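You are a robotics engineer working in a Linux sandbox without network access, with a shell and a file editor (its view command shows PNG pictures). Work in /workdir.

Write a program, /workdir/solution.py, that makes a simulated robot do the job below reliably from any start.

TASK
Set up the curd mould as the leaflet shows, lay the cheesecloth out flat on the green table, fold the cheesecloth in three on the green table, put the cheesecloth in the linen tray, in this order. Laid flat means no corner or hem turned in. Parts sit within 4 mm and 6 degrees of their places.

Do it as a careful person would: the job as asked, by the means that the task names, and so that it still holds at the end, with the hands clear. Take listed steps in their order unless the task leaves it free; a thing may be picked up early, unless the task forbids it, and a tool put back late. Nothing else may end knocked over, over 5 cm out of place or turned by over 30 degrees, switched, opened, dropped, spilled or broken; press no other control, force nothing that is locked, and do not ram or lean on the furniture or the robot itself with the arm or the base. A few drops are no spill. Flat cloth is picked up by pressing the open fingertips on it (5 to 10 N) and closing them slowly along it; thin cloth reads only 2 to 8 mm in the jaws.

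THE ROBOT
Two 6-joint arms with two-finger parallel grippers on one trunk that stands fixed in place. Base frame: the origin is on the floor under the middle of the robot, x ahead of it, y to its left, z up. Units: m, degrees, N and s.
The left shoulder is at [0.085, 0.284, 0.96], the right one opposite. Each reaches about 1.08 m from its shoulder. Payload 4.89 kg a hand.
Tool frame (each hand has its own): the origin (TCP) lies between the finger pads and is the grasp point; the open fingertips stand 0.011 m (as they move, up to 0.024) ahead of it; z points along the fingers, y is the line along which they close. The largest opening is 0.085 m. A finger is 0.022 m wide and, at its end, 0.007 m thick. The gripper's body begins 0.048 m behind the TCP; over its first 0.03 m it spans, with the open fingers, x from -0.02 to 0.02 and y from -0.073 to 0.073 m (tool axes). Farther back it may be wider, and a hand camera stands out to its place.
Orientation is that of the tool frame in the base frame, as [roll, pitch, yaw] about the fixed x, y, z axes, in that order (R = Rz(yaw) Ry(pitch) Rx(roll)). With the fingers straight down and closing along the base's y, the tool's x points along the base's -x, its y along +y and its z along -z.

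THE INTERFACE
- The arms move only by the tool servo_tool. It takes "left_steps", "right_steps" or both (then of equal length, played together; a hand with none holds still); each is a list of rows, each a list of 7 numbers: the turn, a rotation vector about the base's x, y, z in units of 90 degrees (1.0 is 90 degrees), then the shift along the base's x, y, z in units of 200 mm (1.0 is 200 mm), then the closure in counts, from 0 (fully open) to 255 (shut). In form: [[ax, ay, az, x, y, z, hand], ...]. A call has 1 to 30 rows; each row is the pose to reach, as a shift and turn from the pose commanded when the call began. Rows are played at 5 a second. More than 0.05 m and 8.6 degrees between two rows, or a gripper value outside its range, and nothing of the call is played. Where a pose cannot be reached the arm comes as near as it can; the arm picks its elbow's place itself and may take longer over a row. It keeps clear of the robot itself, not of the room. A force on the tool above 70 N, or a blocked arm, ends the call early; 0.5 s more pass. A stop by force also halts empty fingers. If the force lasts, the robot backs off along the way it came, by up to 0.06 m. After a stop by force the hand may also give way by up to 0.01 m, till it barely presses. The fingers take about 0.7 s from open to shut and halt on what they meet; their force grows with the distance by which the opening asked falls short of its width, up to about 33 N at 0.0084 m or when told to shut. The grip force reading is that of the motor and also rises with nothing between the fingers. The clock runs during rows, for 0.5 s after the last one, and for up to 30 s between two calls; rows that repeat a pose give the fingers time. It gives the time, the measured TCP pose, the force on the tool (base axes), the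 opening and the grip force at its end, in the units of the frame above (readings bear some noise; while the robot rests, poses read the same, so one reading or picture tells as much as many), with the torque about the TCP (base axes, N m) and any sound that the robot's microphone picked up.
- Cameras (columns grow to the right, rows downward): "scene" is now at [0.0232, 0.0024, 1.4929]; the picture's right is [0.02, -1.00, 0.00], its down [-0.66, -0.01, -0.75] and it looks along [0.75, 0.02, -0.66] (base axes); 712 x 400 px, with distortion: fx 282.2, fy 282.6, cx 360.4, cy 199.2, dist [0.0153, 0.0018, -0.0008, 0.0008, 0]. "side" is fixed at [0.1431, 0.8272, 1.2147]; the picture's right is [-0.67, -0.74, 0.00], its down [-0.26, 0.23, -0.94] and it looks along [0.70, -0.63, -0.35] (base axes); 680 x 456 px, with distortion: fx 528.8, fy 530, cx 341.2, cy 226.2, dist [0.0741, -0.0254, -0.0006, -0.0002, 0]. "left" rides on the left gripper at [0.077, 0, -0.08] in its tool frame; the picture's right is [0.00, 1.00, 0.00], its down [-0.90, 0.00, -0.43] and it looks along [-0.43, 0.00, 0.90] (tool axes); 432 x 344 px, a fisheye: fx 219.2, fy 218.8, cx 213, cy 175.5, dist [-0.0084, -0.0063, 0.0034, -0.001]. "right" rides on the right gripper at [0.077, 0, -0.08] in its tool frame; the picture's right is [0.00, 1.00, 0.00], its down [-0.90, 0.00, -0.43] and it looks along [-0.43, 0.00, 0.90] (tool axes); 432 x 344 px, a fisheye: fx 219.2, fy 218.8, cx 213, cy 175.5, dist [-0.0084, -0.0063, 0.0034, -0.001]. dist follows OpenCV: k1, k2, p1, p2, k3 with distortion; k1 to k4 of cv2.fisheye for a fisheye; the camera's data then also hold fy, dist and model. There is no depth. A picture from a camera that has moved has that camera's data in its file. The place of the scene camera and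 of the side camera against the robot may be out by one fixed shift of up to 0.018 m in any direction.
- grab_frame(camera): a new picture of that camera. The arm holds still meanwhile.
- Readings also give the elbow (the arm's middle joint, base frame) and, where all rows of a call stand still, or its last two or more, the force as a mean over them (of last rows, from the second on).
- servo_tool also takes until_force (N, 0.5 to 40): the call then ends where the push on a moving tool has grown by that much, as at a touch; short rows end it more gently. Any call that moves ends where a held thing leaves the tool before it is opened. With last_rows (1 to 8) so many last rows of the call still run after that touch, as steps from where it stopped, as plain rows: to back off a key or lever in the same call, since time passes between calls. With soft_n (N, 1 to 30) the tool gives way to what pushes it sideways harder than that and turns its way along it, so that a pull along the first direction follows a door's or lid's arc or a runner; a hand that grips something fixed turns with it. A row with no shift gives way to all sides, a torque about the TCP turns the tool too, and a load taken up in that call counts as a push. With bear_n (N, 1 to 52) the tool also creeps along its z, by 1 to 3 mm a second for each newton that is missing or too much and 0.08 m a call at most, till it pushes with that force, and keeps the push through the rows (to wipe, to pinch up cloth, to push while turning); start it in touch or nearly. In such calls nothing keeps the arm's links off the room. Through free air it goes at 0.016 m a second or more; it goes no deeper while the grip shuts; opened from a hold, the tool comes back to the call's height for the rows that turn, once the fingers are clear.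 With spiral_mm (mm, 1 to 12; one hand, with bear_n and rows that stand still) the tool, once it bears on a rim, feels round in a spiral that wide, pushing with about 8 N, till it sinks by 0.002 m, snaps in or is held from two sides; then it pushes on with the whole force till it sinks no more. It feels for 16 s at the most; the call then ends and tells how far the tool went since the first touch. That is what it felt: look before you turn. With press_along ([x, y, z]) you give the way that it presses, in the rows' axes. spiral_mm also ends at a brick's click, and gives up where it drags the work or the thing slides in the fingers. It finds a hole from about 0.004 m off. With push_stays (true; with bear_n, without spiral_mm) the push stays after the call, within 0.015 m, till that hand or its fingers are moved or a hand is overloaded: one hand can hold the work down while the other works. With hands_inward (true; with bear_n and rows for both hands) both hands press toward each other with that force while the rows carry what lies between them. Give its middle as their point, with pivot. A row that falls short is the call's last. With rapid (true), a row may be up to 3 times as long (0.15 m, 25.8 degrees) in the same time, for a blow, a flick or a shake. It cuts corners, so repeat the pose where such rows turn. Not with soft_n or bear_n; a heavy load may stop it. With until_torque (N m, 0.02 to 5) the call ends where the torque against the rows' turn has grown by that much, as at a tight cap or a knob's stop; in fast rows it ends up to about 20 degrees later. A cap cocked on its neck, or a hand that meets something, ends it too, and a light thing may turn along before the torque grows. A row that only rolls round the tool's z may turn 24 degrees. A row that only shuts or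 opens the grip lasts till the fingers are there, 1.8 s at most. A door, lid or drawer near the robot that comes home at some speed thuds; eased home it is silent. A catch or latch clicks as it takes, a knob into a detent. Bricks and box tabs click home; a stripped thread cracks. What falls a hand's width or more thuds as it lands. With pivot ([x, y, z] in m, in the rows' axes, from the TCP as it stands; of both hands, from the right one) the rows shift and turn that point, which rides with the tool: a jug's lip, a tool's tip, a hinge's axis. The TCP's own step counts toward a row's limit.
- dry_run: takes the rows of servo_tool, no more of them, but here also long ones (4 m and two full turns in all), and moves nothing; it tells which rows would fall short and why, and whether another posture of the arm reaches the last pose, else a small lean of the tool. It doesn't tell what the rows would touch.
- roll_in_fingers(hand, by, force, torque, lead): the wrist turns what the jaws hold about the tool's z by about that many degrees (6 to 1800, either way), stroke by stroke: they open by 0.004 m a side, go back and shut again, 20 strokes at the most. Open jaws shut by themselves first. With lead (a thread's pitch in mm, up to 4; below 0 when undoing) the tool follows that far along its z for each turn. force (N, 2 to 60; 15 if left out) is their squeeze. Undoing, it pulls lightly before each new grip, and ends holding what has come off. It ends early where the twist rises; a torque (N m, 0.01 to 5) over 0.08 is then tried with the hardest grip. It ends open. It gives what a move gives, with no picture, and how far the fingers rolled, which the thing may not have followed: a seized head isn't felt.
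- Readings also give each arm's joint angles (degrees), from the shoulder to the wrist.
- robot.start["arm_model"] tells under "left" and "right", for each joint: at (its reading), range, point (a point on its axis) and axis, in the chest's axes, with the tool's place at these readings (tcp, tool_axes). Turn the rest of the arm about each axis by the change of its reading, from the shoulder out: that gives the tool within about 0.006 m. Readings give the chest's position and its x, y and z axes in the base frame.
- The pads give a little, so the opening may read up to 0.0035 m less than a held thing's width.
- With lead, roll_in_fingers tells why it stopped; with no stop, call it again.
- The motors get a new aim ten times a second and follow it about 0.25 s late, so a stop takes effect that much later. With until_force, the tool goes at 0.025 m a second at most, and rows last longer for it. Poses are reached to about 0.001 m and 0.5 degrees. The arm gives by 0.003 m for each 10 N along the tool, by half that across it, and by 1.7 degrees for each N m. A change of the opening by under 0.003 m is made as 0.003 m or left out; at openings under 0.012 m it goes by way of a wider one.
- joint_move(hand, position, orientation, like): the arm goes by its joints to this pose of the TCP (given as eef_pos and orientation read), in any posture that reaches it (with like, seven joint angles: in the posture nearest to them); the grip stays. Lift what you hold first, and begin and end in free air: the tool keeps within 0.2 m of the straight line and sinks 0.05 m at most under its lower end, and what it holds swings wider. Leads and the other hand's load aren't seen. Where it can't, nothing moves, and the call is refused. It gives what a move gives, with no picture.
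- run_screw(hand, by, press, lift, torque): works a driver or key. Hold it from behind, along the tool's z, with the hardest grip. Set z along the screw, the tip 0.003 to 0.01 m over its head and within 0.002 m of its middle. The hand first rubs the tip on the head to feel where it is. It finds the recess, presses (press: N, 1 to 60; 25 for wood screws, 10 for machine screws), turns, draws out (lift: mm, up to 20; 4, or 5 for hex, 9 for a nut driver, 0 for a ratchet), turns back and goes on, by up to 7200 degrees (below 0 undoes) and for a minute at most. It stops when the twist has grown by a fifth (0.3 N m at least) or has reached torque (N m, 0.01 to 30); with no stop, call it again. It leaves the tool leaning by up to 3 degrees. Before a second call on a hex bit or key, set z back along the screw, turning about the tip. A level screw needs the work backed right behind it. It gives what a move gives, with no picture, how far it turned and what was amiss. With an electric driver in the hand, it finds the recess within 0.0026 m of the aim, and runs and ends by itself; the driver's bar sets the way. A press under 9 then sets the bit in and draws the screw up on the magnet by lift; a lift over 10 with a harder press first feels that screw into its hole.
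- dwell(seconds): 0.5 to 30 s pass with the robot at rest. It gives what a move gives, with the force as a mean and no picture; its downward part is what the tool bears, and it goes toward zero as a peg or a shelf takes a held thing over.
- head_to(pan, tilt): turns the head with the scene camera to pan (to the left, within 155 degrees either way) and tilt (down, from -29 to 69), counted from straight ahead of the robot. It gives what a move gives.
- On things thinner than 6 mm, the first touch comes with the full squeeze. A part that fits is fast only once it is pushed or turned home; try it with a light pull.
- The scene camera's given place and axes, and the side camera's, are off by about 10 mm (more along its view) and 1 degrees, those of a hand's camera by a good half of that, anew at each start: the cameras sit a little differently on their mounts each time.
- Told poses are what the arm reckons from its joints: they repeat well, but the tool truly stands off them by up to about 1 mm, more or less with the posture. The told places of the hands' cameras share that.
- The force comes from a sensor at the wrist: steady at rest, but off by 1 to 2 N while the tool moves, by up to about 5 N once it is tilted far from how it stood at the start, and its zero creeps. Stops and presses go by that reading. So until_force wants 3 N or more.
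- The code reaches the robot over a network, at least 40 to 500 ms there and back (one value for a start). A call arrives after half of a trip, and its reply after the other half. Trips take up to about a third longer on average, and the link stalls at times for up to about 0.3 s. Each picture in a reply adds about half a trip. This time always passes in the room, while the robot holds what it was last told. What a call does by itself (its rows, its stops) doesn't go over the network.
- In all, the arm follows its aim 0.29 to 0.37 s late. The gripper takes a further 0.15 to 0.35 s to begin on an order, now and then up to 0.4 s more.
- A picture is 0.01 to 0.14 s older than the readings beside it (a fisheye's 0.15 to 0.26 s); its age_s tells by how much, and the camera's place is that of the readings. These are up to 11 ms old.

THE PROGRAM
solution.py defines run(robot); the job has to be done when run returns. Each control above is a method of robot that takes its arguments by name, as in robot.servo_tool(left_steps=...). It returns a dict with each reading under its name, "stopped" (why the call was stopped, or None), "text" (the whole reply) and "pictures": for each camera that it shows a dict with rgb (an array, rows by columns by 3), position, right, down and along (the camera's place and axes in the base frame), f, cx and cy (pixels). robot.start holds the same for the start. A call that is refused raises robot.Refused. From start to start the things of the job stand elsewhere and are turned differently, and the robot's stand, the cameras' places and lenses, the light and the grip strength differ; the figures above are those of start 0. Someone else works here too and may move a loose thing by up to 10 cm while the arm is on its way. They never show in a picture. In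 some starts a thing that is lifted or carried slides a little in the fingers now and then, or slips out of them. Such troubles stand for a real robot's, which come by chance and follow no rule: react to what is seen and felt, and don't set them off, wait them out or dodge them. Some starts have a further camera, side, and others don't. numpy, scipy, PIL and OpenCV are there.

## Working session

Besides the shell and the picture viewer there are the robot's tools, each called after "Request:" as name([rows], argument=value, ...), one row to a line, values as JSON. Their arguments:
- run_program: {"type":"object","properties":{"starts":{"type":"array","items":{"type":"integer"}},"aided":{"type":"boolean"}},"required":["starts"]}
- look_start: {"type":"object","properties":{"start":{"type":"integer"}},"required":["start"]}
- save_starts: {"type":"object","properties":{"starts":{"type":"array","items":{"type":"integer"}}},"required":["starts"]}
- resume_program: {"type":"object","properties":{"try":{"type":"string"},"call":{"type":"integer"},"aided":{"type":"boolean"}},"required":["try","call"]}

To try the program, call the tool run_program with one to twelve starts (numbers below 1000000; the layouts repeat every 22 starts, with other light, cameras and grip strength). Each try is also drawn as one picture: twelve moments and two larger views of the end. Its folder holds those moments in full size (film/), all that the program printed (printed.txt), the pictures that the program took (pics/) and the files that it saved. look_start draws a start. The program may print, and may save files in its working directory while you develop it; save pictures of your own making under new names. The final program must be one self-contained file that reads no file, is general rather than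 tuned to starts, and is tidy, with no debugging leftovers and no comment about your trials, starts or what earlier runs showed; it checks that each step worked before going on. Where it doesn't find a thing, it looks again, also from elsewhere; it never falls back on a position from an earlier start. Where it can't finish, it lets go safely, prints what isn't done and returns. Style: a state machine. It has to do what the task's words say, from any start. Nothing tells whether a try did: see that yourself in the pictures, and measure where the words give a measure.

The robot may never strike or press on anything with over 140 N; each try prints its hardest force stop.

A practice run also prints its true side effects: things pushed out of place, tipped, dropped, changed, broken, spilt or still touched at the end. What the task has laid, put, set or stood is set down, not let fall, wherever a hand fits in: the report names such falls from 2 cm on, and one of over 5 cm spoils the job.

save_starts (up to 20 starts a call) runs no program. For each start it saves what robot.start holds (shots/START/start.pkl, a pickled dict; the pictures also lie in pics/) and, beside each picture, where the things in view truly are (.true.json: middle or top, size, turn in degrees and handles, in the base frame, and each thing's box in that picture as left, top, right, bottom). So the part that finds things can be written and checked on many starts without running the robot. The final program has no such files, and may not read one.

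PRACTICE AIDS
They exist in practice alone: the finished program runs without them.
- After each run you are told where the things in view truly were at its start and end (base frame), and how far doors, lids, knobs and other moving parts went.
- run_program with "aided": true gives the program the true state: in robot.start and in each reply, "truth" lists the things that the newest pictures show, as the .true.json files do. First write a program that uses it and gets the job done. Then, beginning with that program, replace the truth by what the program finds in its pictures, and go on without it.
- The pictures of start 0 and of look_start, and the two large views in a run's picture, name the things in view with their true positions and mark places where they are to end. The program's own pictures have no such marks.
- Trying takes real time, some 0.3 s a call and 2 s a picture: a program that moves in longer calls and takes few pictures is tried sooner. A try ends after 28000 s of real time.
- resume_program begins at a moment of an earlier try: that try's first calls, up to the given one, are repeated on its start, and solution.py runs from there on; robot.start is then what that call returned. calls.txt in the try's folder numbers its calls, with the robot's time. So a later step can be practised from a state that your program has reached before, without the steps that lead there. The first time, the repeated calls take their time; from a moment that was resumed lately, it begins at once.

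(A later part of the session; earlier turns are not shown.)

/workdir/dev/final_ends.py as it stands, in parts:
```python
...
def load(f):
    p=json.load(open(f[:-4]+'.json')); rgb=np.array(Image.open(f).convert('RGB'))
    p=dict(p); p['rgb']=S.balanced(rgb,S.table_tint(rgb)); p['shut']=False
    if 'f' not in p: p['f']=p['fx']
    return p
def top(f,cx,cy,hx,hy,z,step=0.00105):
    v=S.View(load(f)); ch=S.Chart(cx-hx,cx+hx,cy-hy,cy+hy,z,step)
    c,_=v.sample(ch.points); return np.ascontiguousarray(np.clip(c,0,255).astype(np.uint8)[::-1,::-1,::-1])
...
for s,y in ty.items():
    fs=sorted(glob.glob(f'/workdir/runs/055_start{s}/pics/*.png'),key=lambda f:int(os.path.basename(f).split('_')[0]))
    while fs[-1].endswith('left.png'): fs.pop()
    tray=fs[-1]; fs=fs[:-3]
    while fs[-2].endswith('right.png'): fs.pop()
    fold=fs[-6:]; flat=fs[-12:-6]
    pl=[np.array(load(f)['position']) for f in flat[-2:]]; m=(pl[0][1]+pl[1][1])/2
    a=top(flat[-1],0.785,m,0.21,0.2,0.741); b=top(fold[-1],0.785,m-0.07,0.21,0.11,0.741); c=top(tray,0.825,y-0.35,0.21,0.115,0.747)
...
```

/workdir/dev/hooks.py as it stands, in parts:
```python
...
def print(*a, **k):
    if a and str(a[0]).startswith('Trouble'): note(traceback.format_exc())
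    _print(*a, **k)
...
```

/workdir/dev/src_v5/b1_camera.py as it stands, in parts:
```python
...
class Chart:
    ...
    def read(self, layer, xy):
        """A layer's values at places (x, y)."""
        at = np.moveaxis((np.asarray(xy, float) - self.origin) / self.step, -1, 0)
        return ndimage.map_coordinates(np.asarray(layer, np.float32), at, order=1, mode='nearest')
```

View /workdir/dev/ends_a.png

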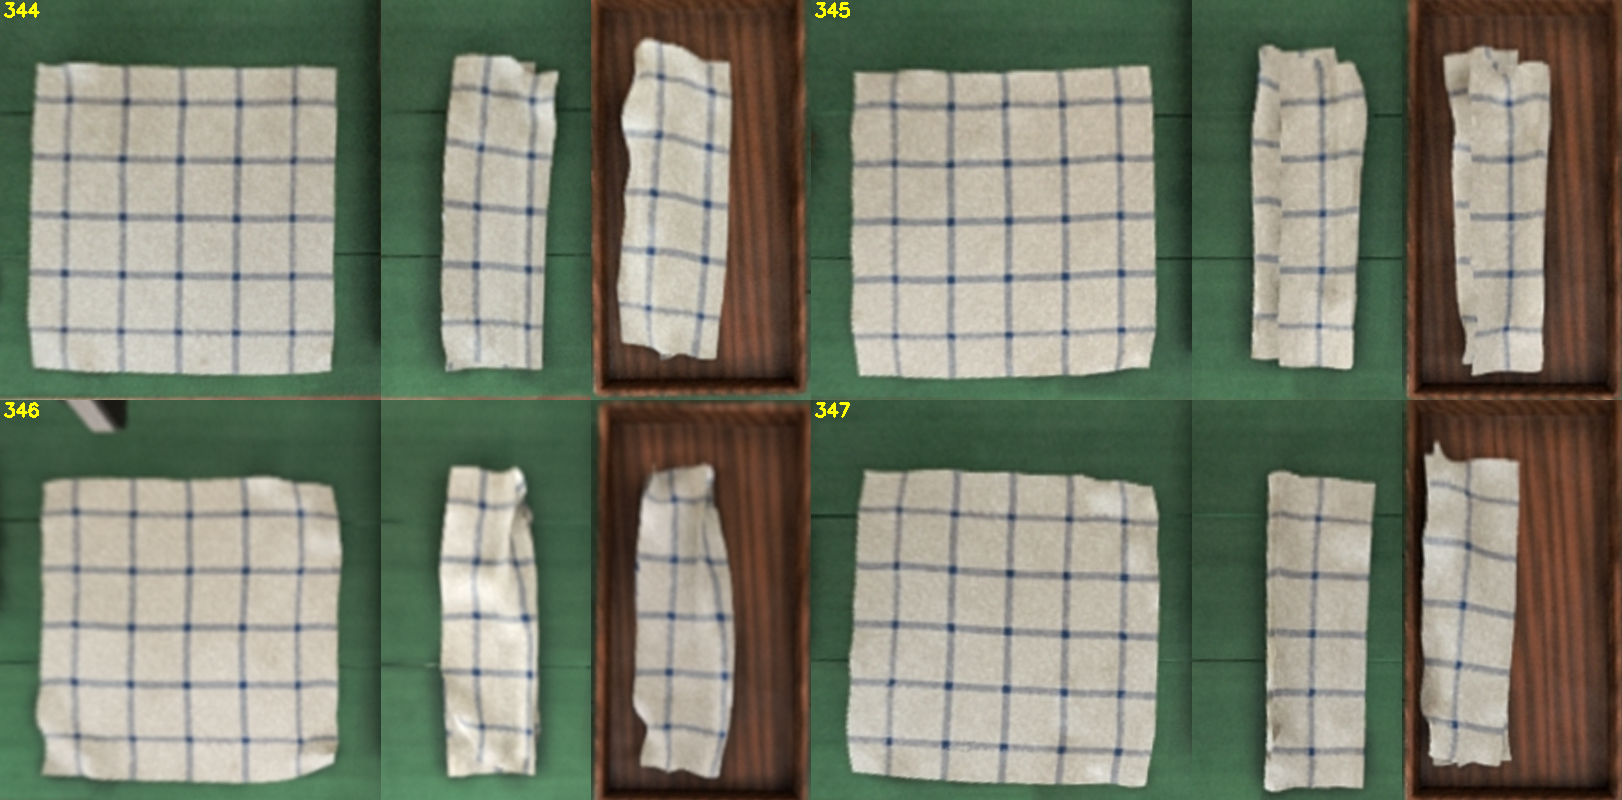

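View /workdir/dev/ends_b.png

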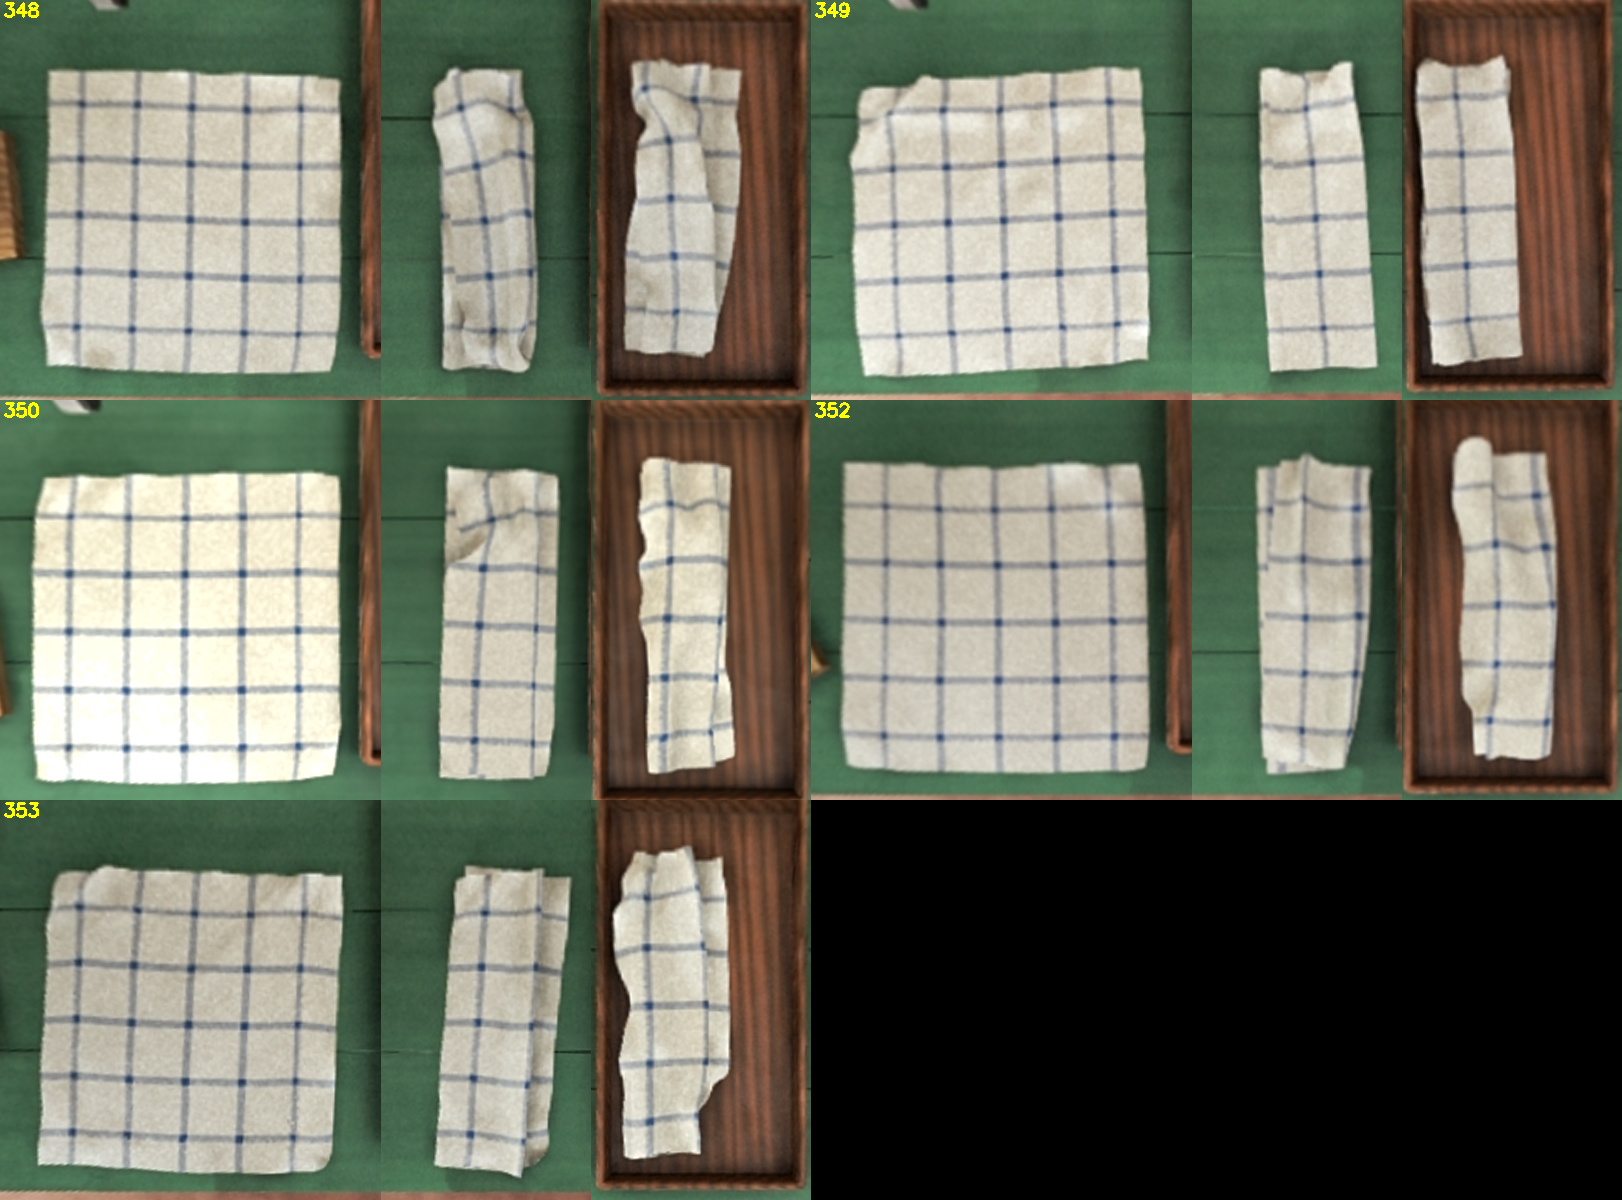

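View /workdir/runs/055_start351/film.png

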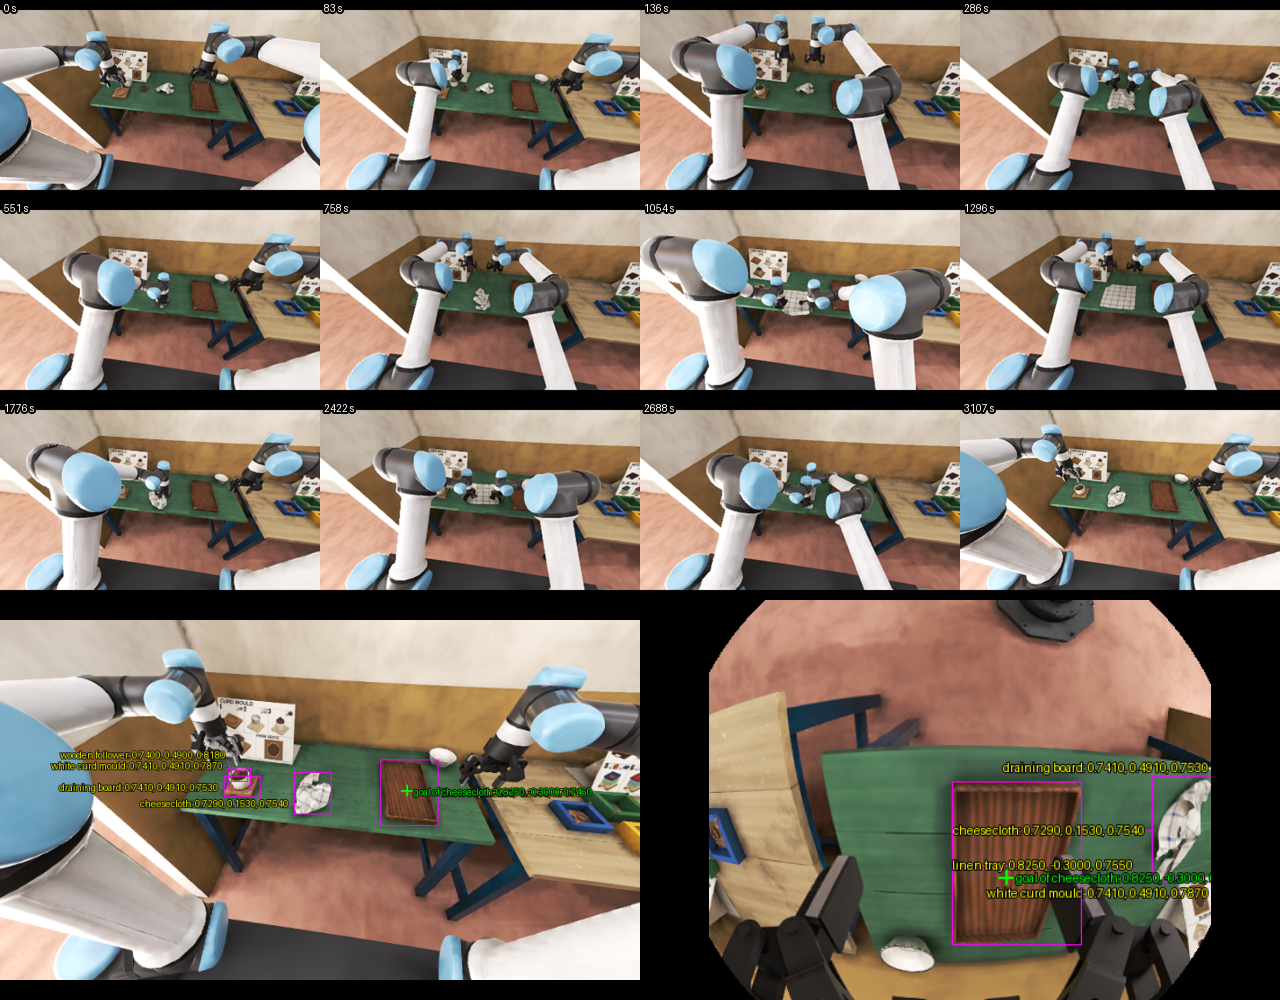

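```bash
cd /workdir; cat > dev/final_zoom.py <<'EOF'
src=open('/workdir/dev/final_ends.py').read().split("T=[]")[0]; exec(src)
rows=[]
for s,(cx,cy) in [(346,(0.615,-0.14)),(346,(0.90,-0.14)),(349,(0.90,0.14)),(353,(0.615,-0.13)),(353,(0.91,0.14))]:
    fs=sorted(glob.glob(f'/workdir/runs/055_start{s}/pics/*.png'),key=lambda f:int(os.path.basename(f).split('_')[0]))
    while fs[-1].endswith('left.png'): fs.pop()
    fs=fs[:-3]
    while fs[-2].endswith('right.png'): fs.pop()
    flat=fs[-12:-6]
    pl=[np.array(load(f)['position']) for f in flat[-2:]]; m=(pl[0][1]+pl[1][1])/2
    r=[top(f,cx+0.005,m+cy,0.055,0.055,0.741,0.00045) for f in flat]
    r=[i[:240,:240].copy() for i in r]; cv2.putText(r[0],str(s),(3,16),0,0.6,(0,255,255),2); rows.append(np.hstack(r))
cv2.imwrite('/workdir/dev/zoom.png',np.vstack(rows))
fs=sorted(glob.glob('/workdir/runs/055_start351/pics/*.png'),key=os.path.getmtime)
fs=sorted(fs,key=lambda f:int(os.path.basename(f).split('_')[0]))
T=[]
for f in fs:
    if f.endswith('right.png'):
        p=json.load(open(f[:-4]+'.json'))
        if 1.11<p['position'][2]<1.15 and p['position'][1]>-0.1 and 0.66<p['position'][0]<0.75:
            im=top(f,0.79,0.12,0.23,0.23,0.741,0.0028)[:164,:164].copy(); cv2.putText(im,str(len(T)),(3,13),0,0.45,(0,255,255)); T.append(im)
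print(len(T)); T+=[np.zeros_like(T[0])]*(-len(T)%10)
cv2.imwrite('/workdir/dev/hist351.png',np.vstack([np.hstack(T[i:i+10]) for i in range(0,len(T),10)]))
EOF
python dev/final_zoom.py
```

```text
73
```

View /workdir/dev/zoom.png

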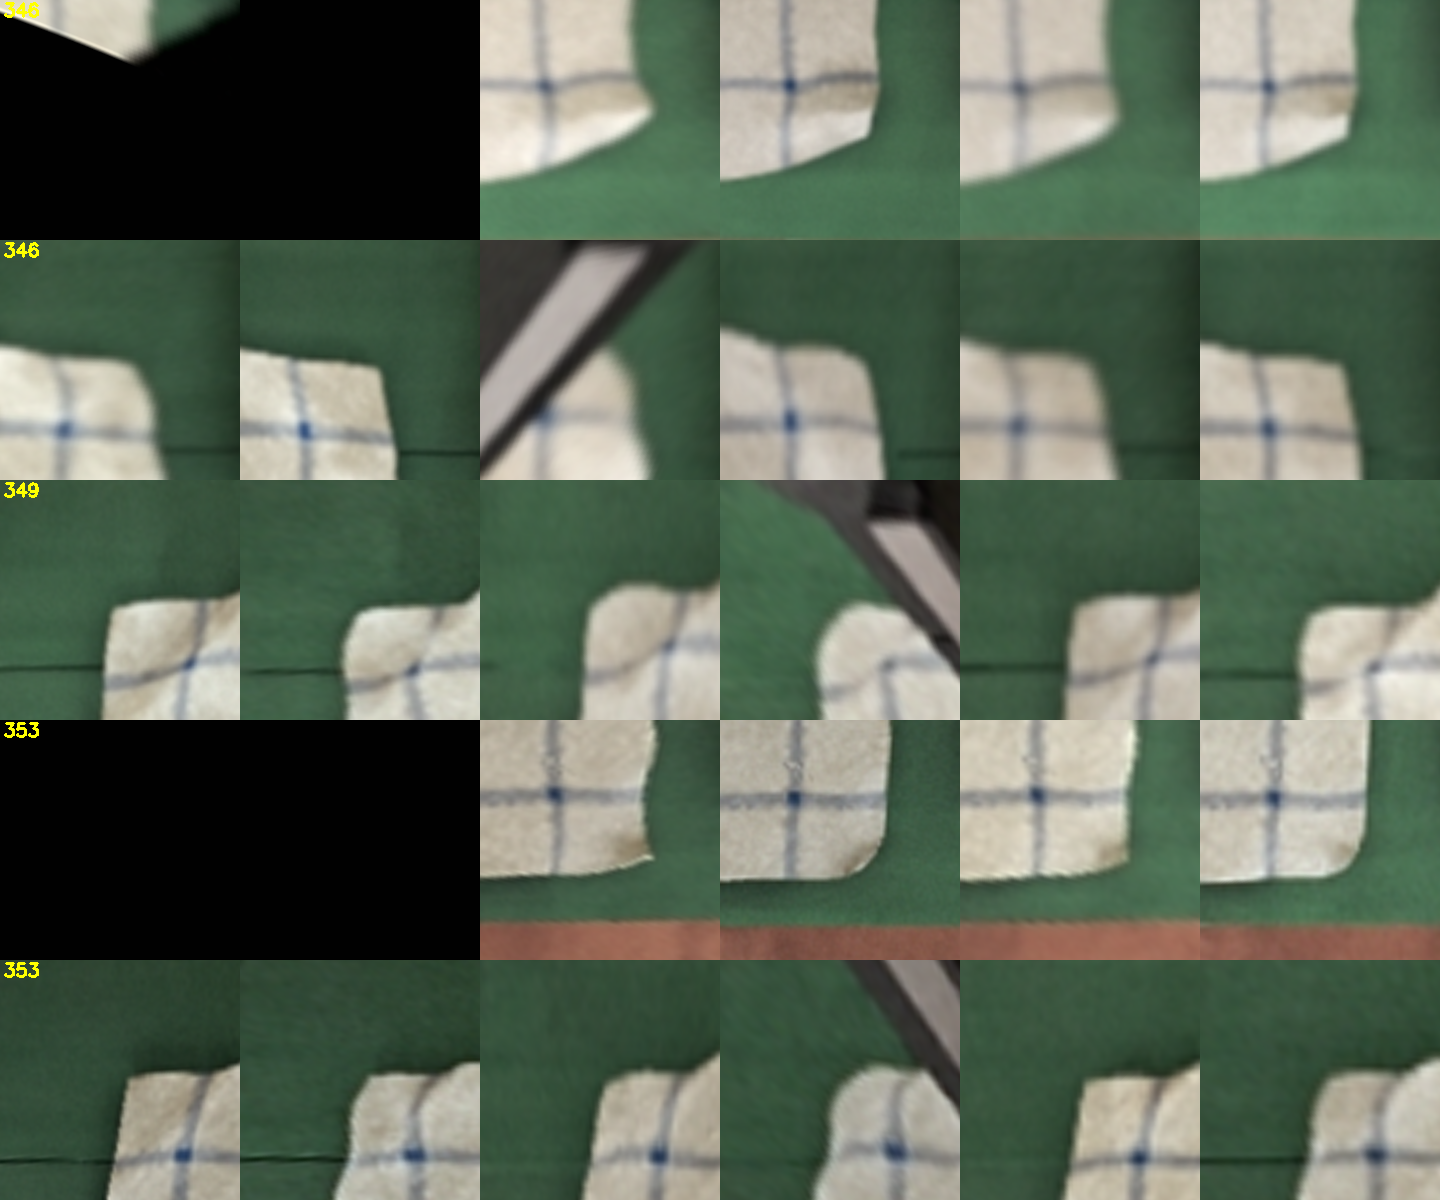

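View /workdir/dev/hist351.png

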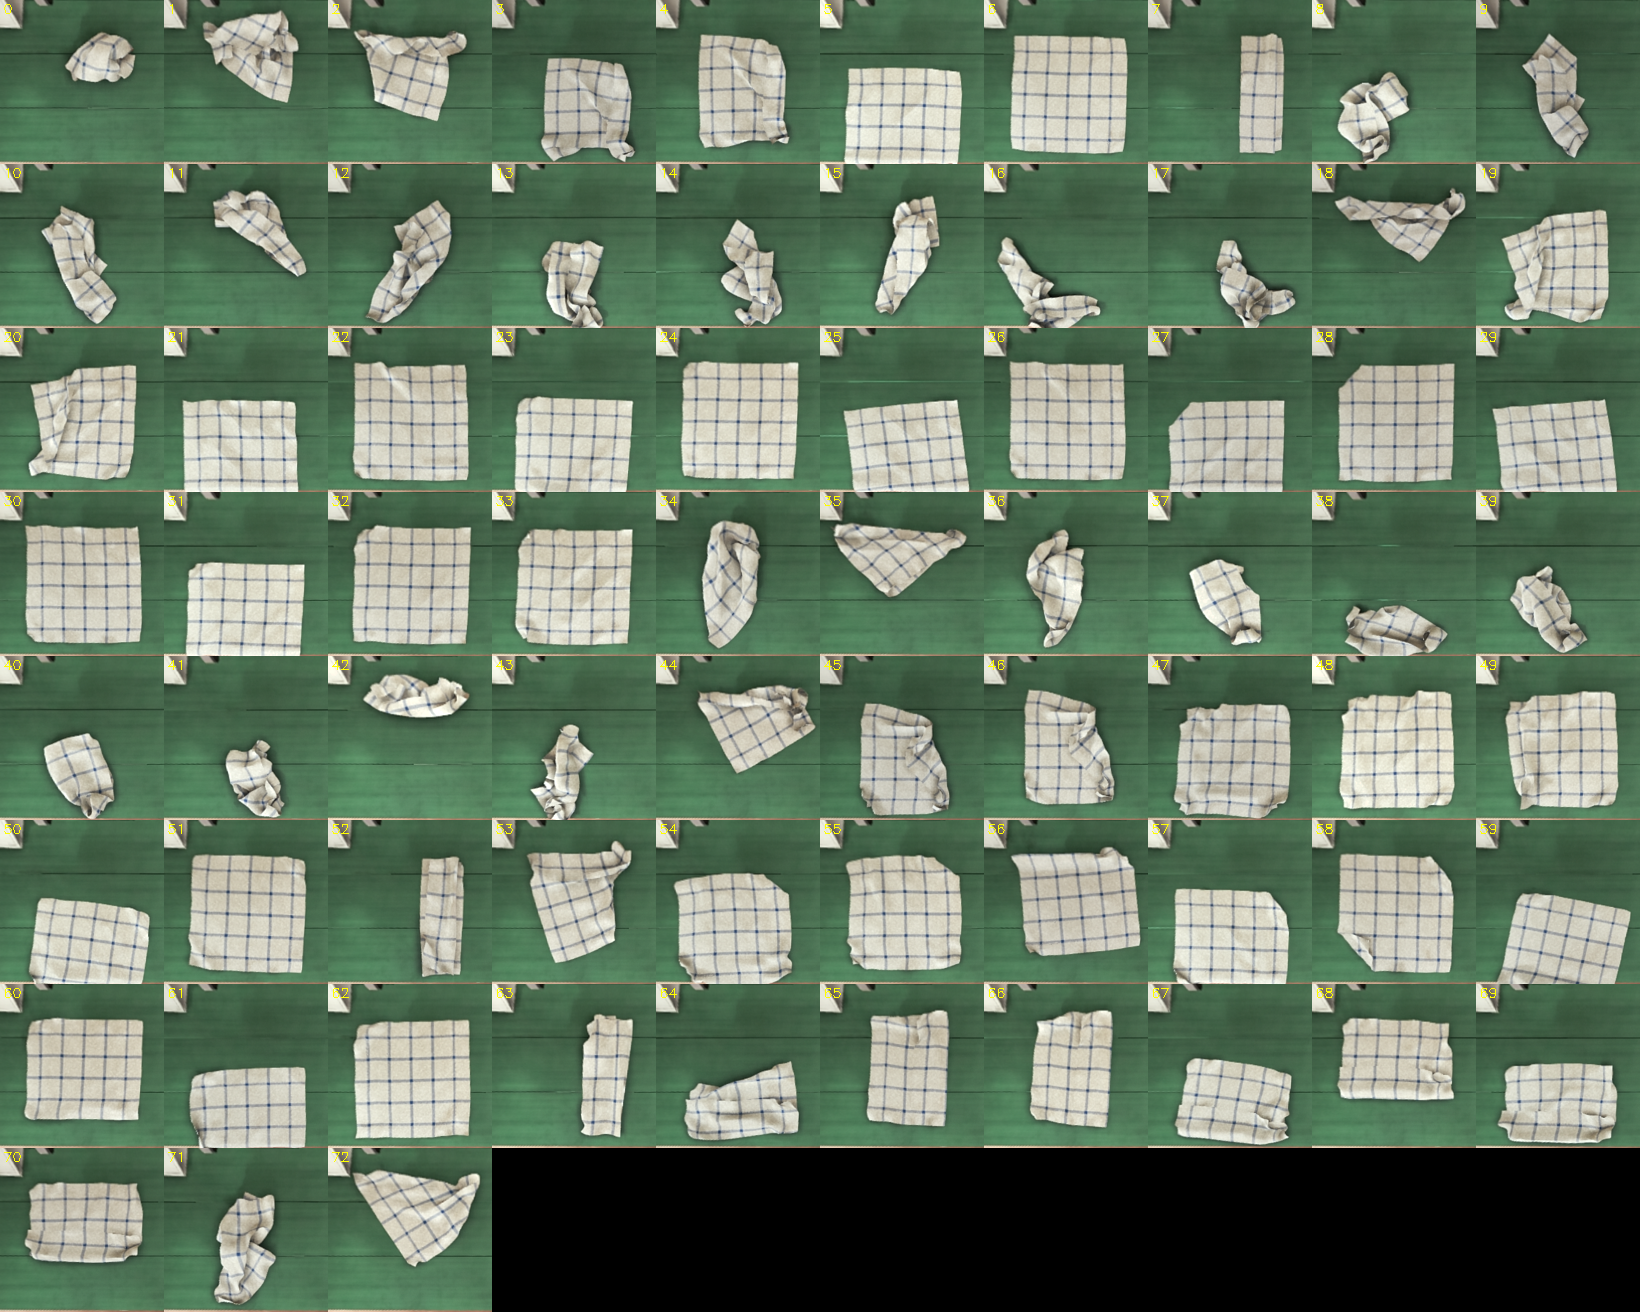

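```bash
cd /workdir; cat > dev/final_351.py <<'EOF'
src=open('/workdir/dev/final_ends.py').read().split("T=[]")[0]; exec(src)
fs=sorted(glob.glob('/workdir/runs/055_start351/pics/*.png'),key=lambda f:int(os.path.basename(f).split('_')[0]))
T=[]
for f in fs[20:]:
    if f.endswith('right.png'):
        p=json.load(open(f[:-4]+'.json'))
        if p['position'][1]<-0.2:
            im=top(f,0.825,-0.29,0.23,0.13,0.747,0.0015)[:306,:172].copy(); cv2.putText(im,os.path.basename(f)[:4],(3,13),0,0.45,(0,255,255)); T.append(im)
print(len(T)); T+=[np.zeros_like(T[0])]*(-len(T)%8)
cv2.imwrite('/workdir/dev/tray351.png',np.vstack([np.hstack(T[i:i+8]) for i in range(0,len(T),8)]))
EOF
python dev/final_351.py; cat runs/055_start344/printed.txt; cmp solution.py runs/055_start344/solution.py && echo same; grep -n -i -E 'open\(|truth|pickle|debug|trial|start [0-9]|print\(' solution.py
python - <<'EOF'
import numpy as np
E={344:((.721,.244),(.722,.245),(.723,.243)),345:((.806,.179),(.806,.178),(.807,.178)),346:((.841,.338),(.841,.339),(.842,.34)),347:((.798,.134),(.798,.134),(.799,.134)),348:((.783,.132),(.782,.133),(.784,.133)),349:((.834,.163),(.834,.164),(.835,.164)),350:((.726,.187),(.726,.187),(.726,.186)),351:((.741,.491),(.741,.491),(.74,.49)),352:((.731,.243),(.731,.243),(.732,.242)),353:((.782,.137),(.782,.137),(.783,.137))}
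print(max(np.hypot(*(np.subtract(p,v[0]))) for v in E.values() for p in v[1:]))
EOF
```

```text
12
Trouble in fit_part: Slipped('stopped in row 7 (left hand): the held thing left the tool; the commanded pose is now the measured one')
same
1572:            print('Not done:', step)
1584:                print(f'Trouble in {state}: {trouble!r}')
0.0022360679774997916
```

View /workdir/dev/tray351.png

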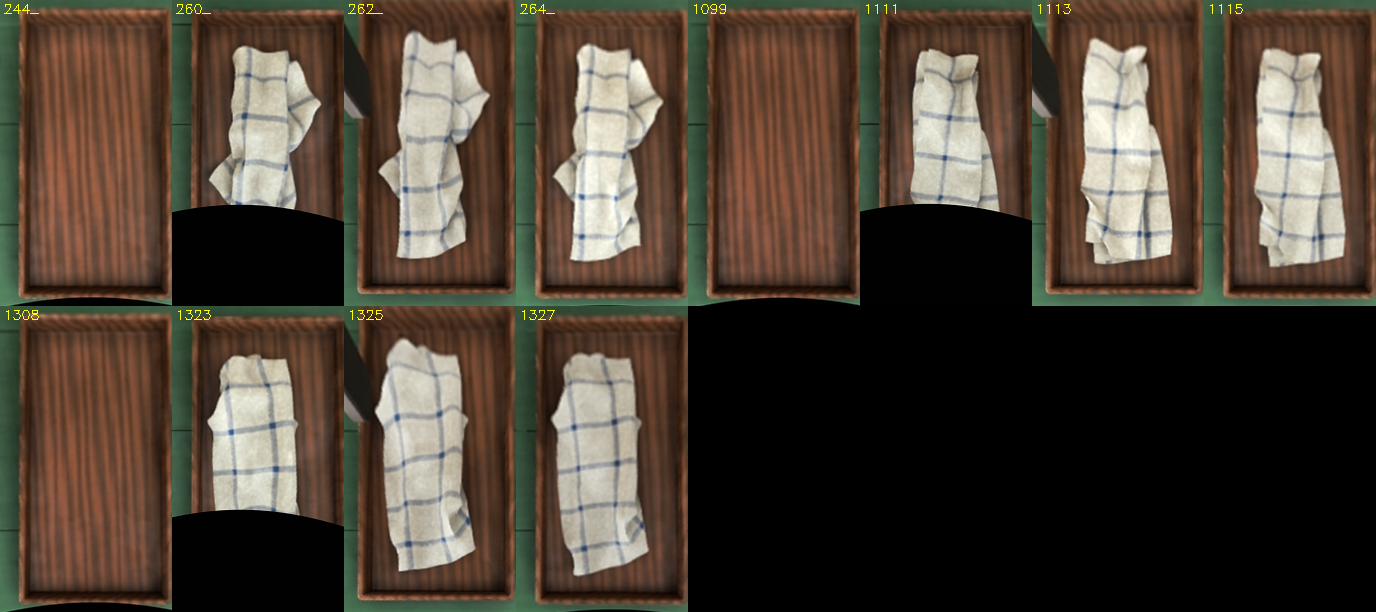

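```bash
cd /workdir; python - <<'EOF'
import glob,os,cv2,numpy as np
fs=sorted(glob.glob('runs/055_start344/pics/*left.png'),key=lambda f:int(os.path.basename(f).split('_')[0]))[5:20]
T=[]
for f in fs:
    im=cv2.resize(cv2.imread(f),(300,239)); cv2.putText(im,os.path.basename(f)[:3],(3,16),0,0.6,(0,255,255),2); T.append(im)
cv2.imwrite('dev/slip344.png',np.vstack([np.hstack(T[i:i+5]) for i in range(0,15,5)]))
EOF
```

```text
(no output)
```

View /workdir/dev/slip344.png

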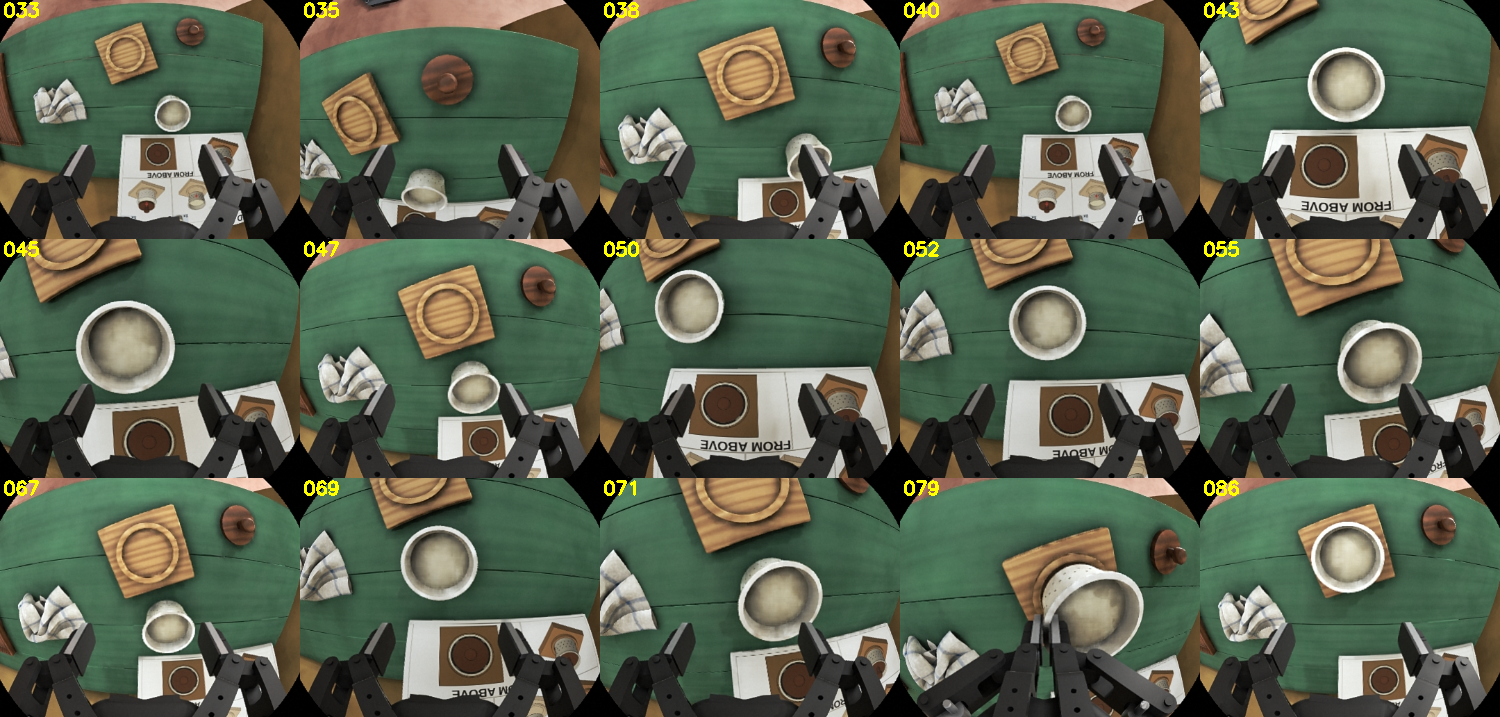

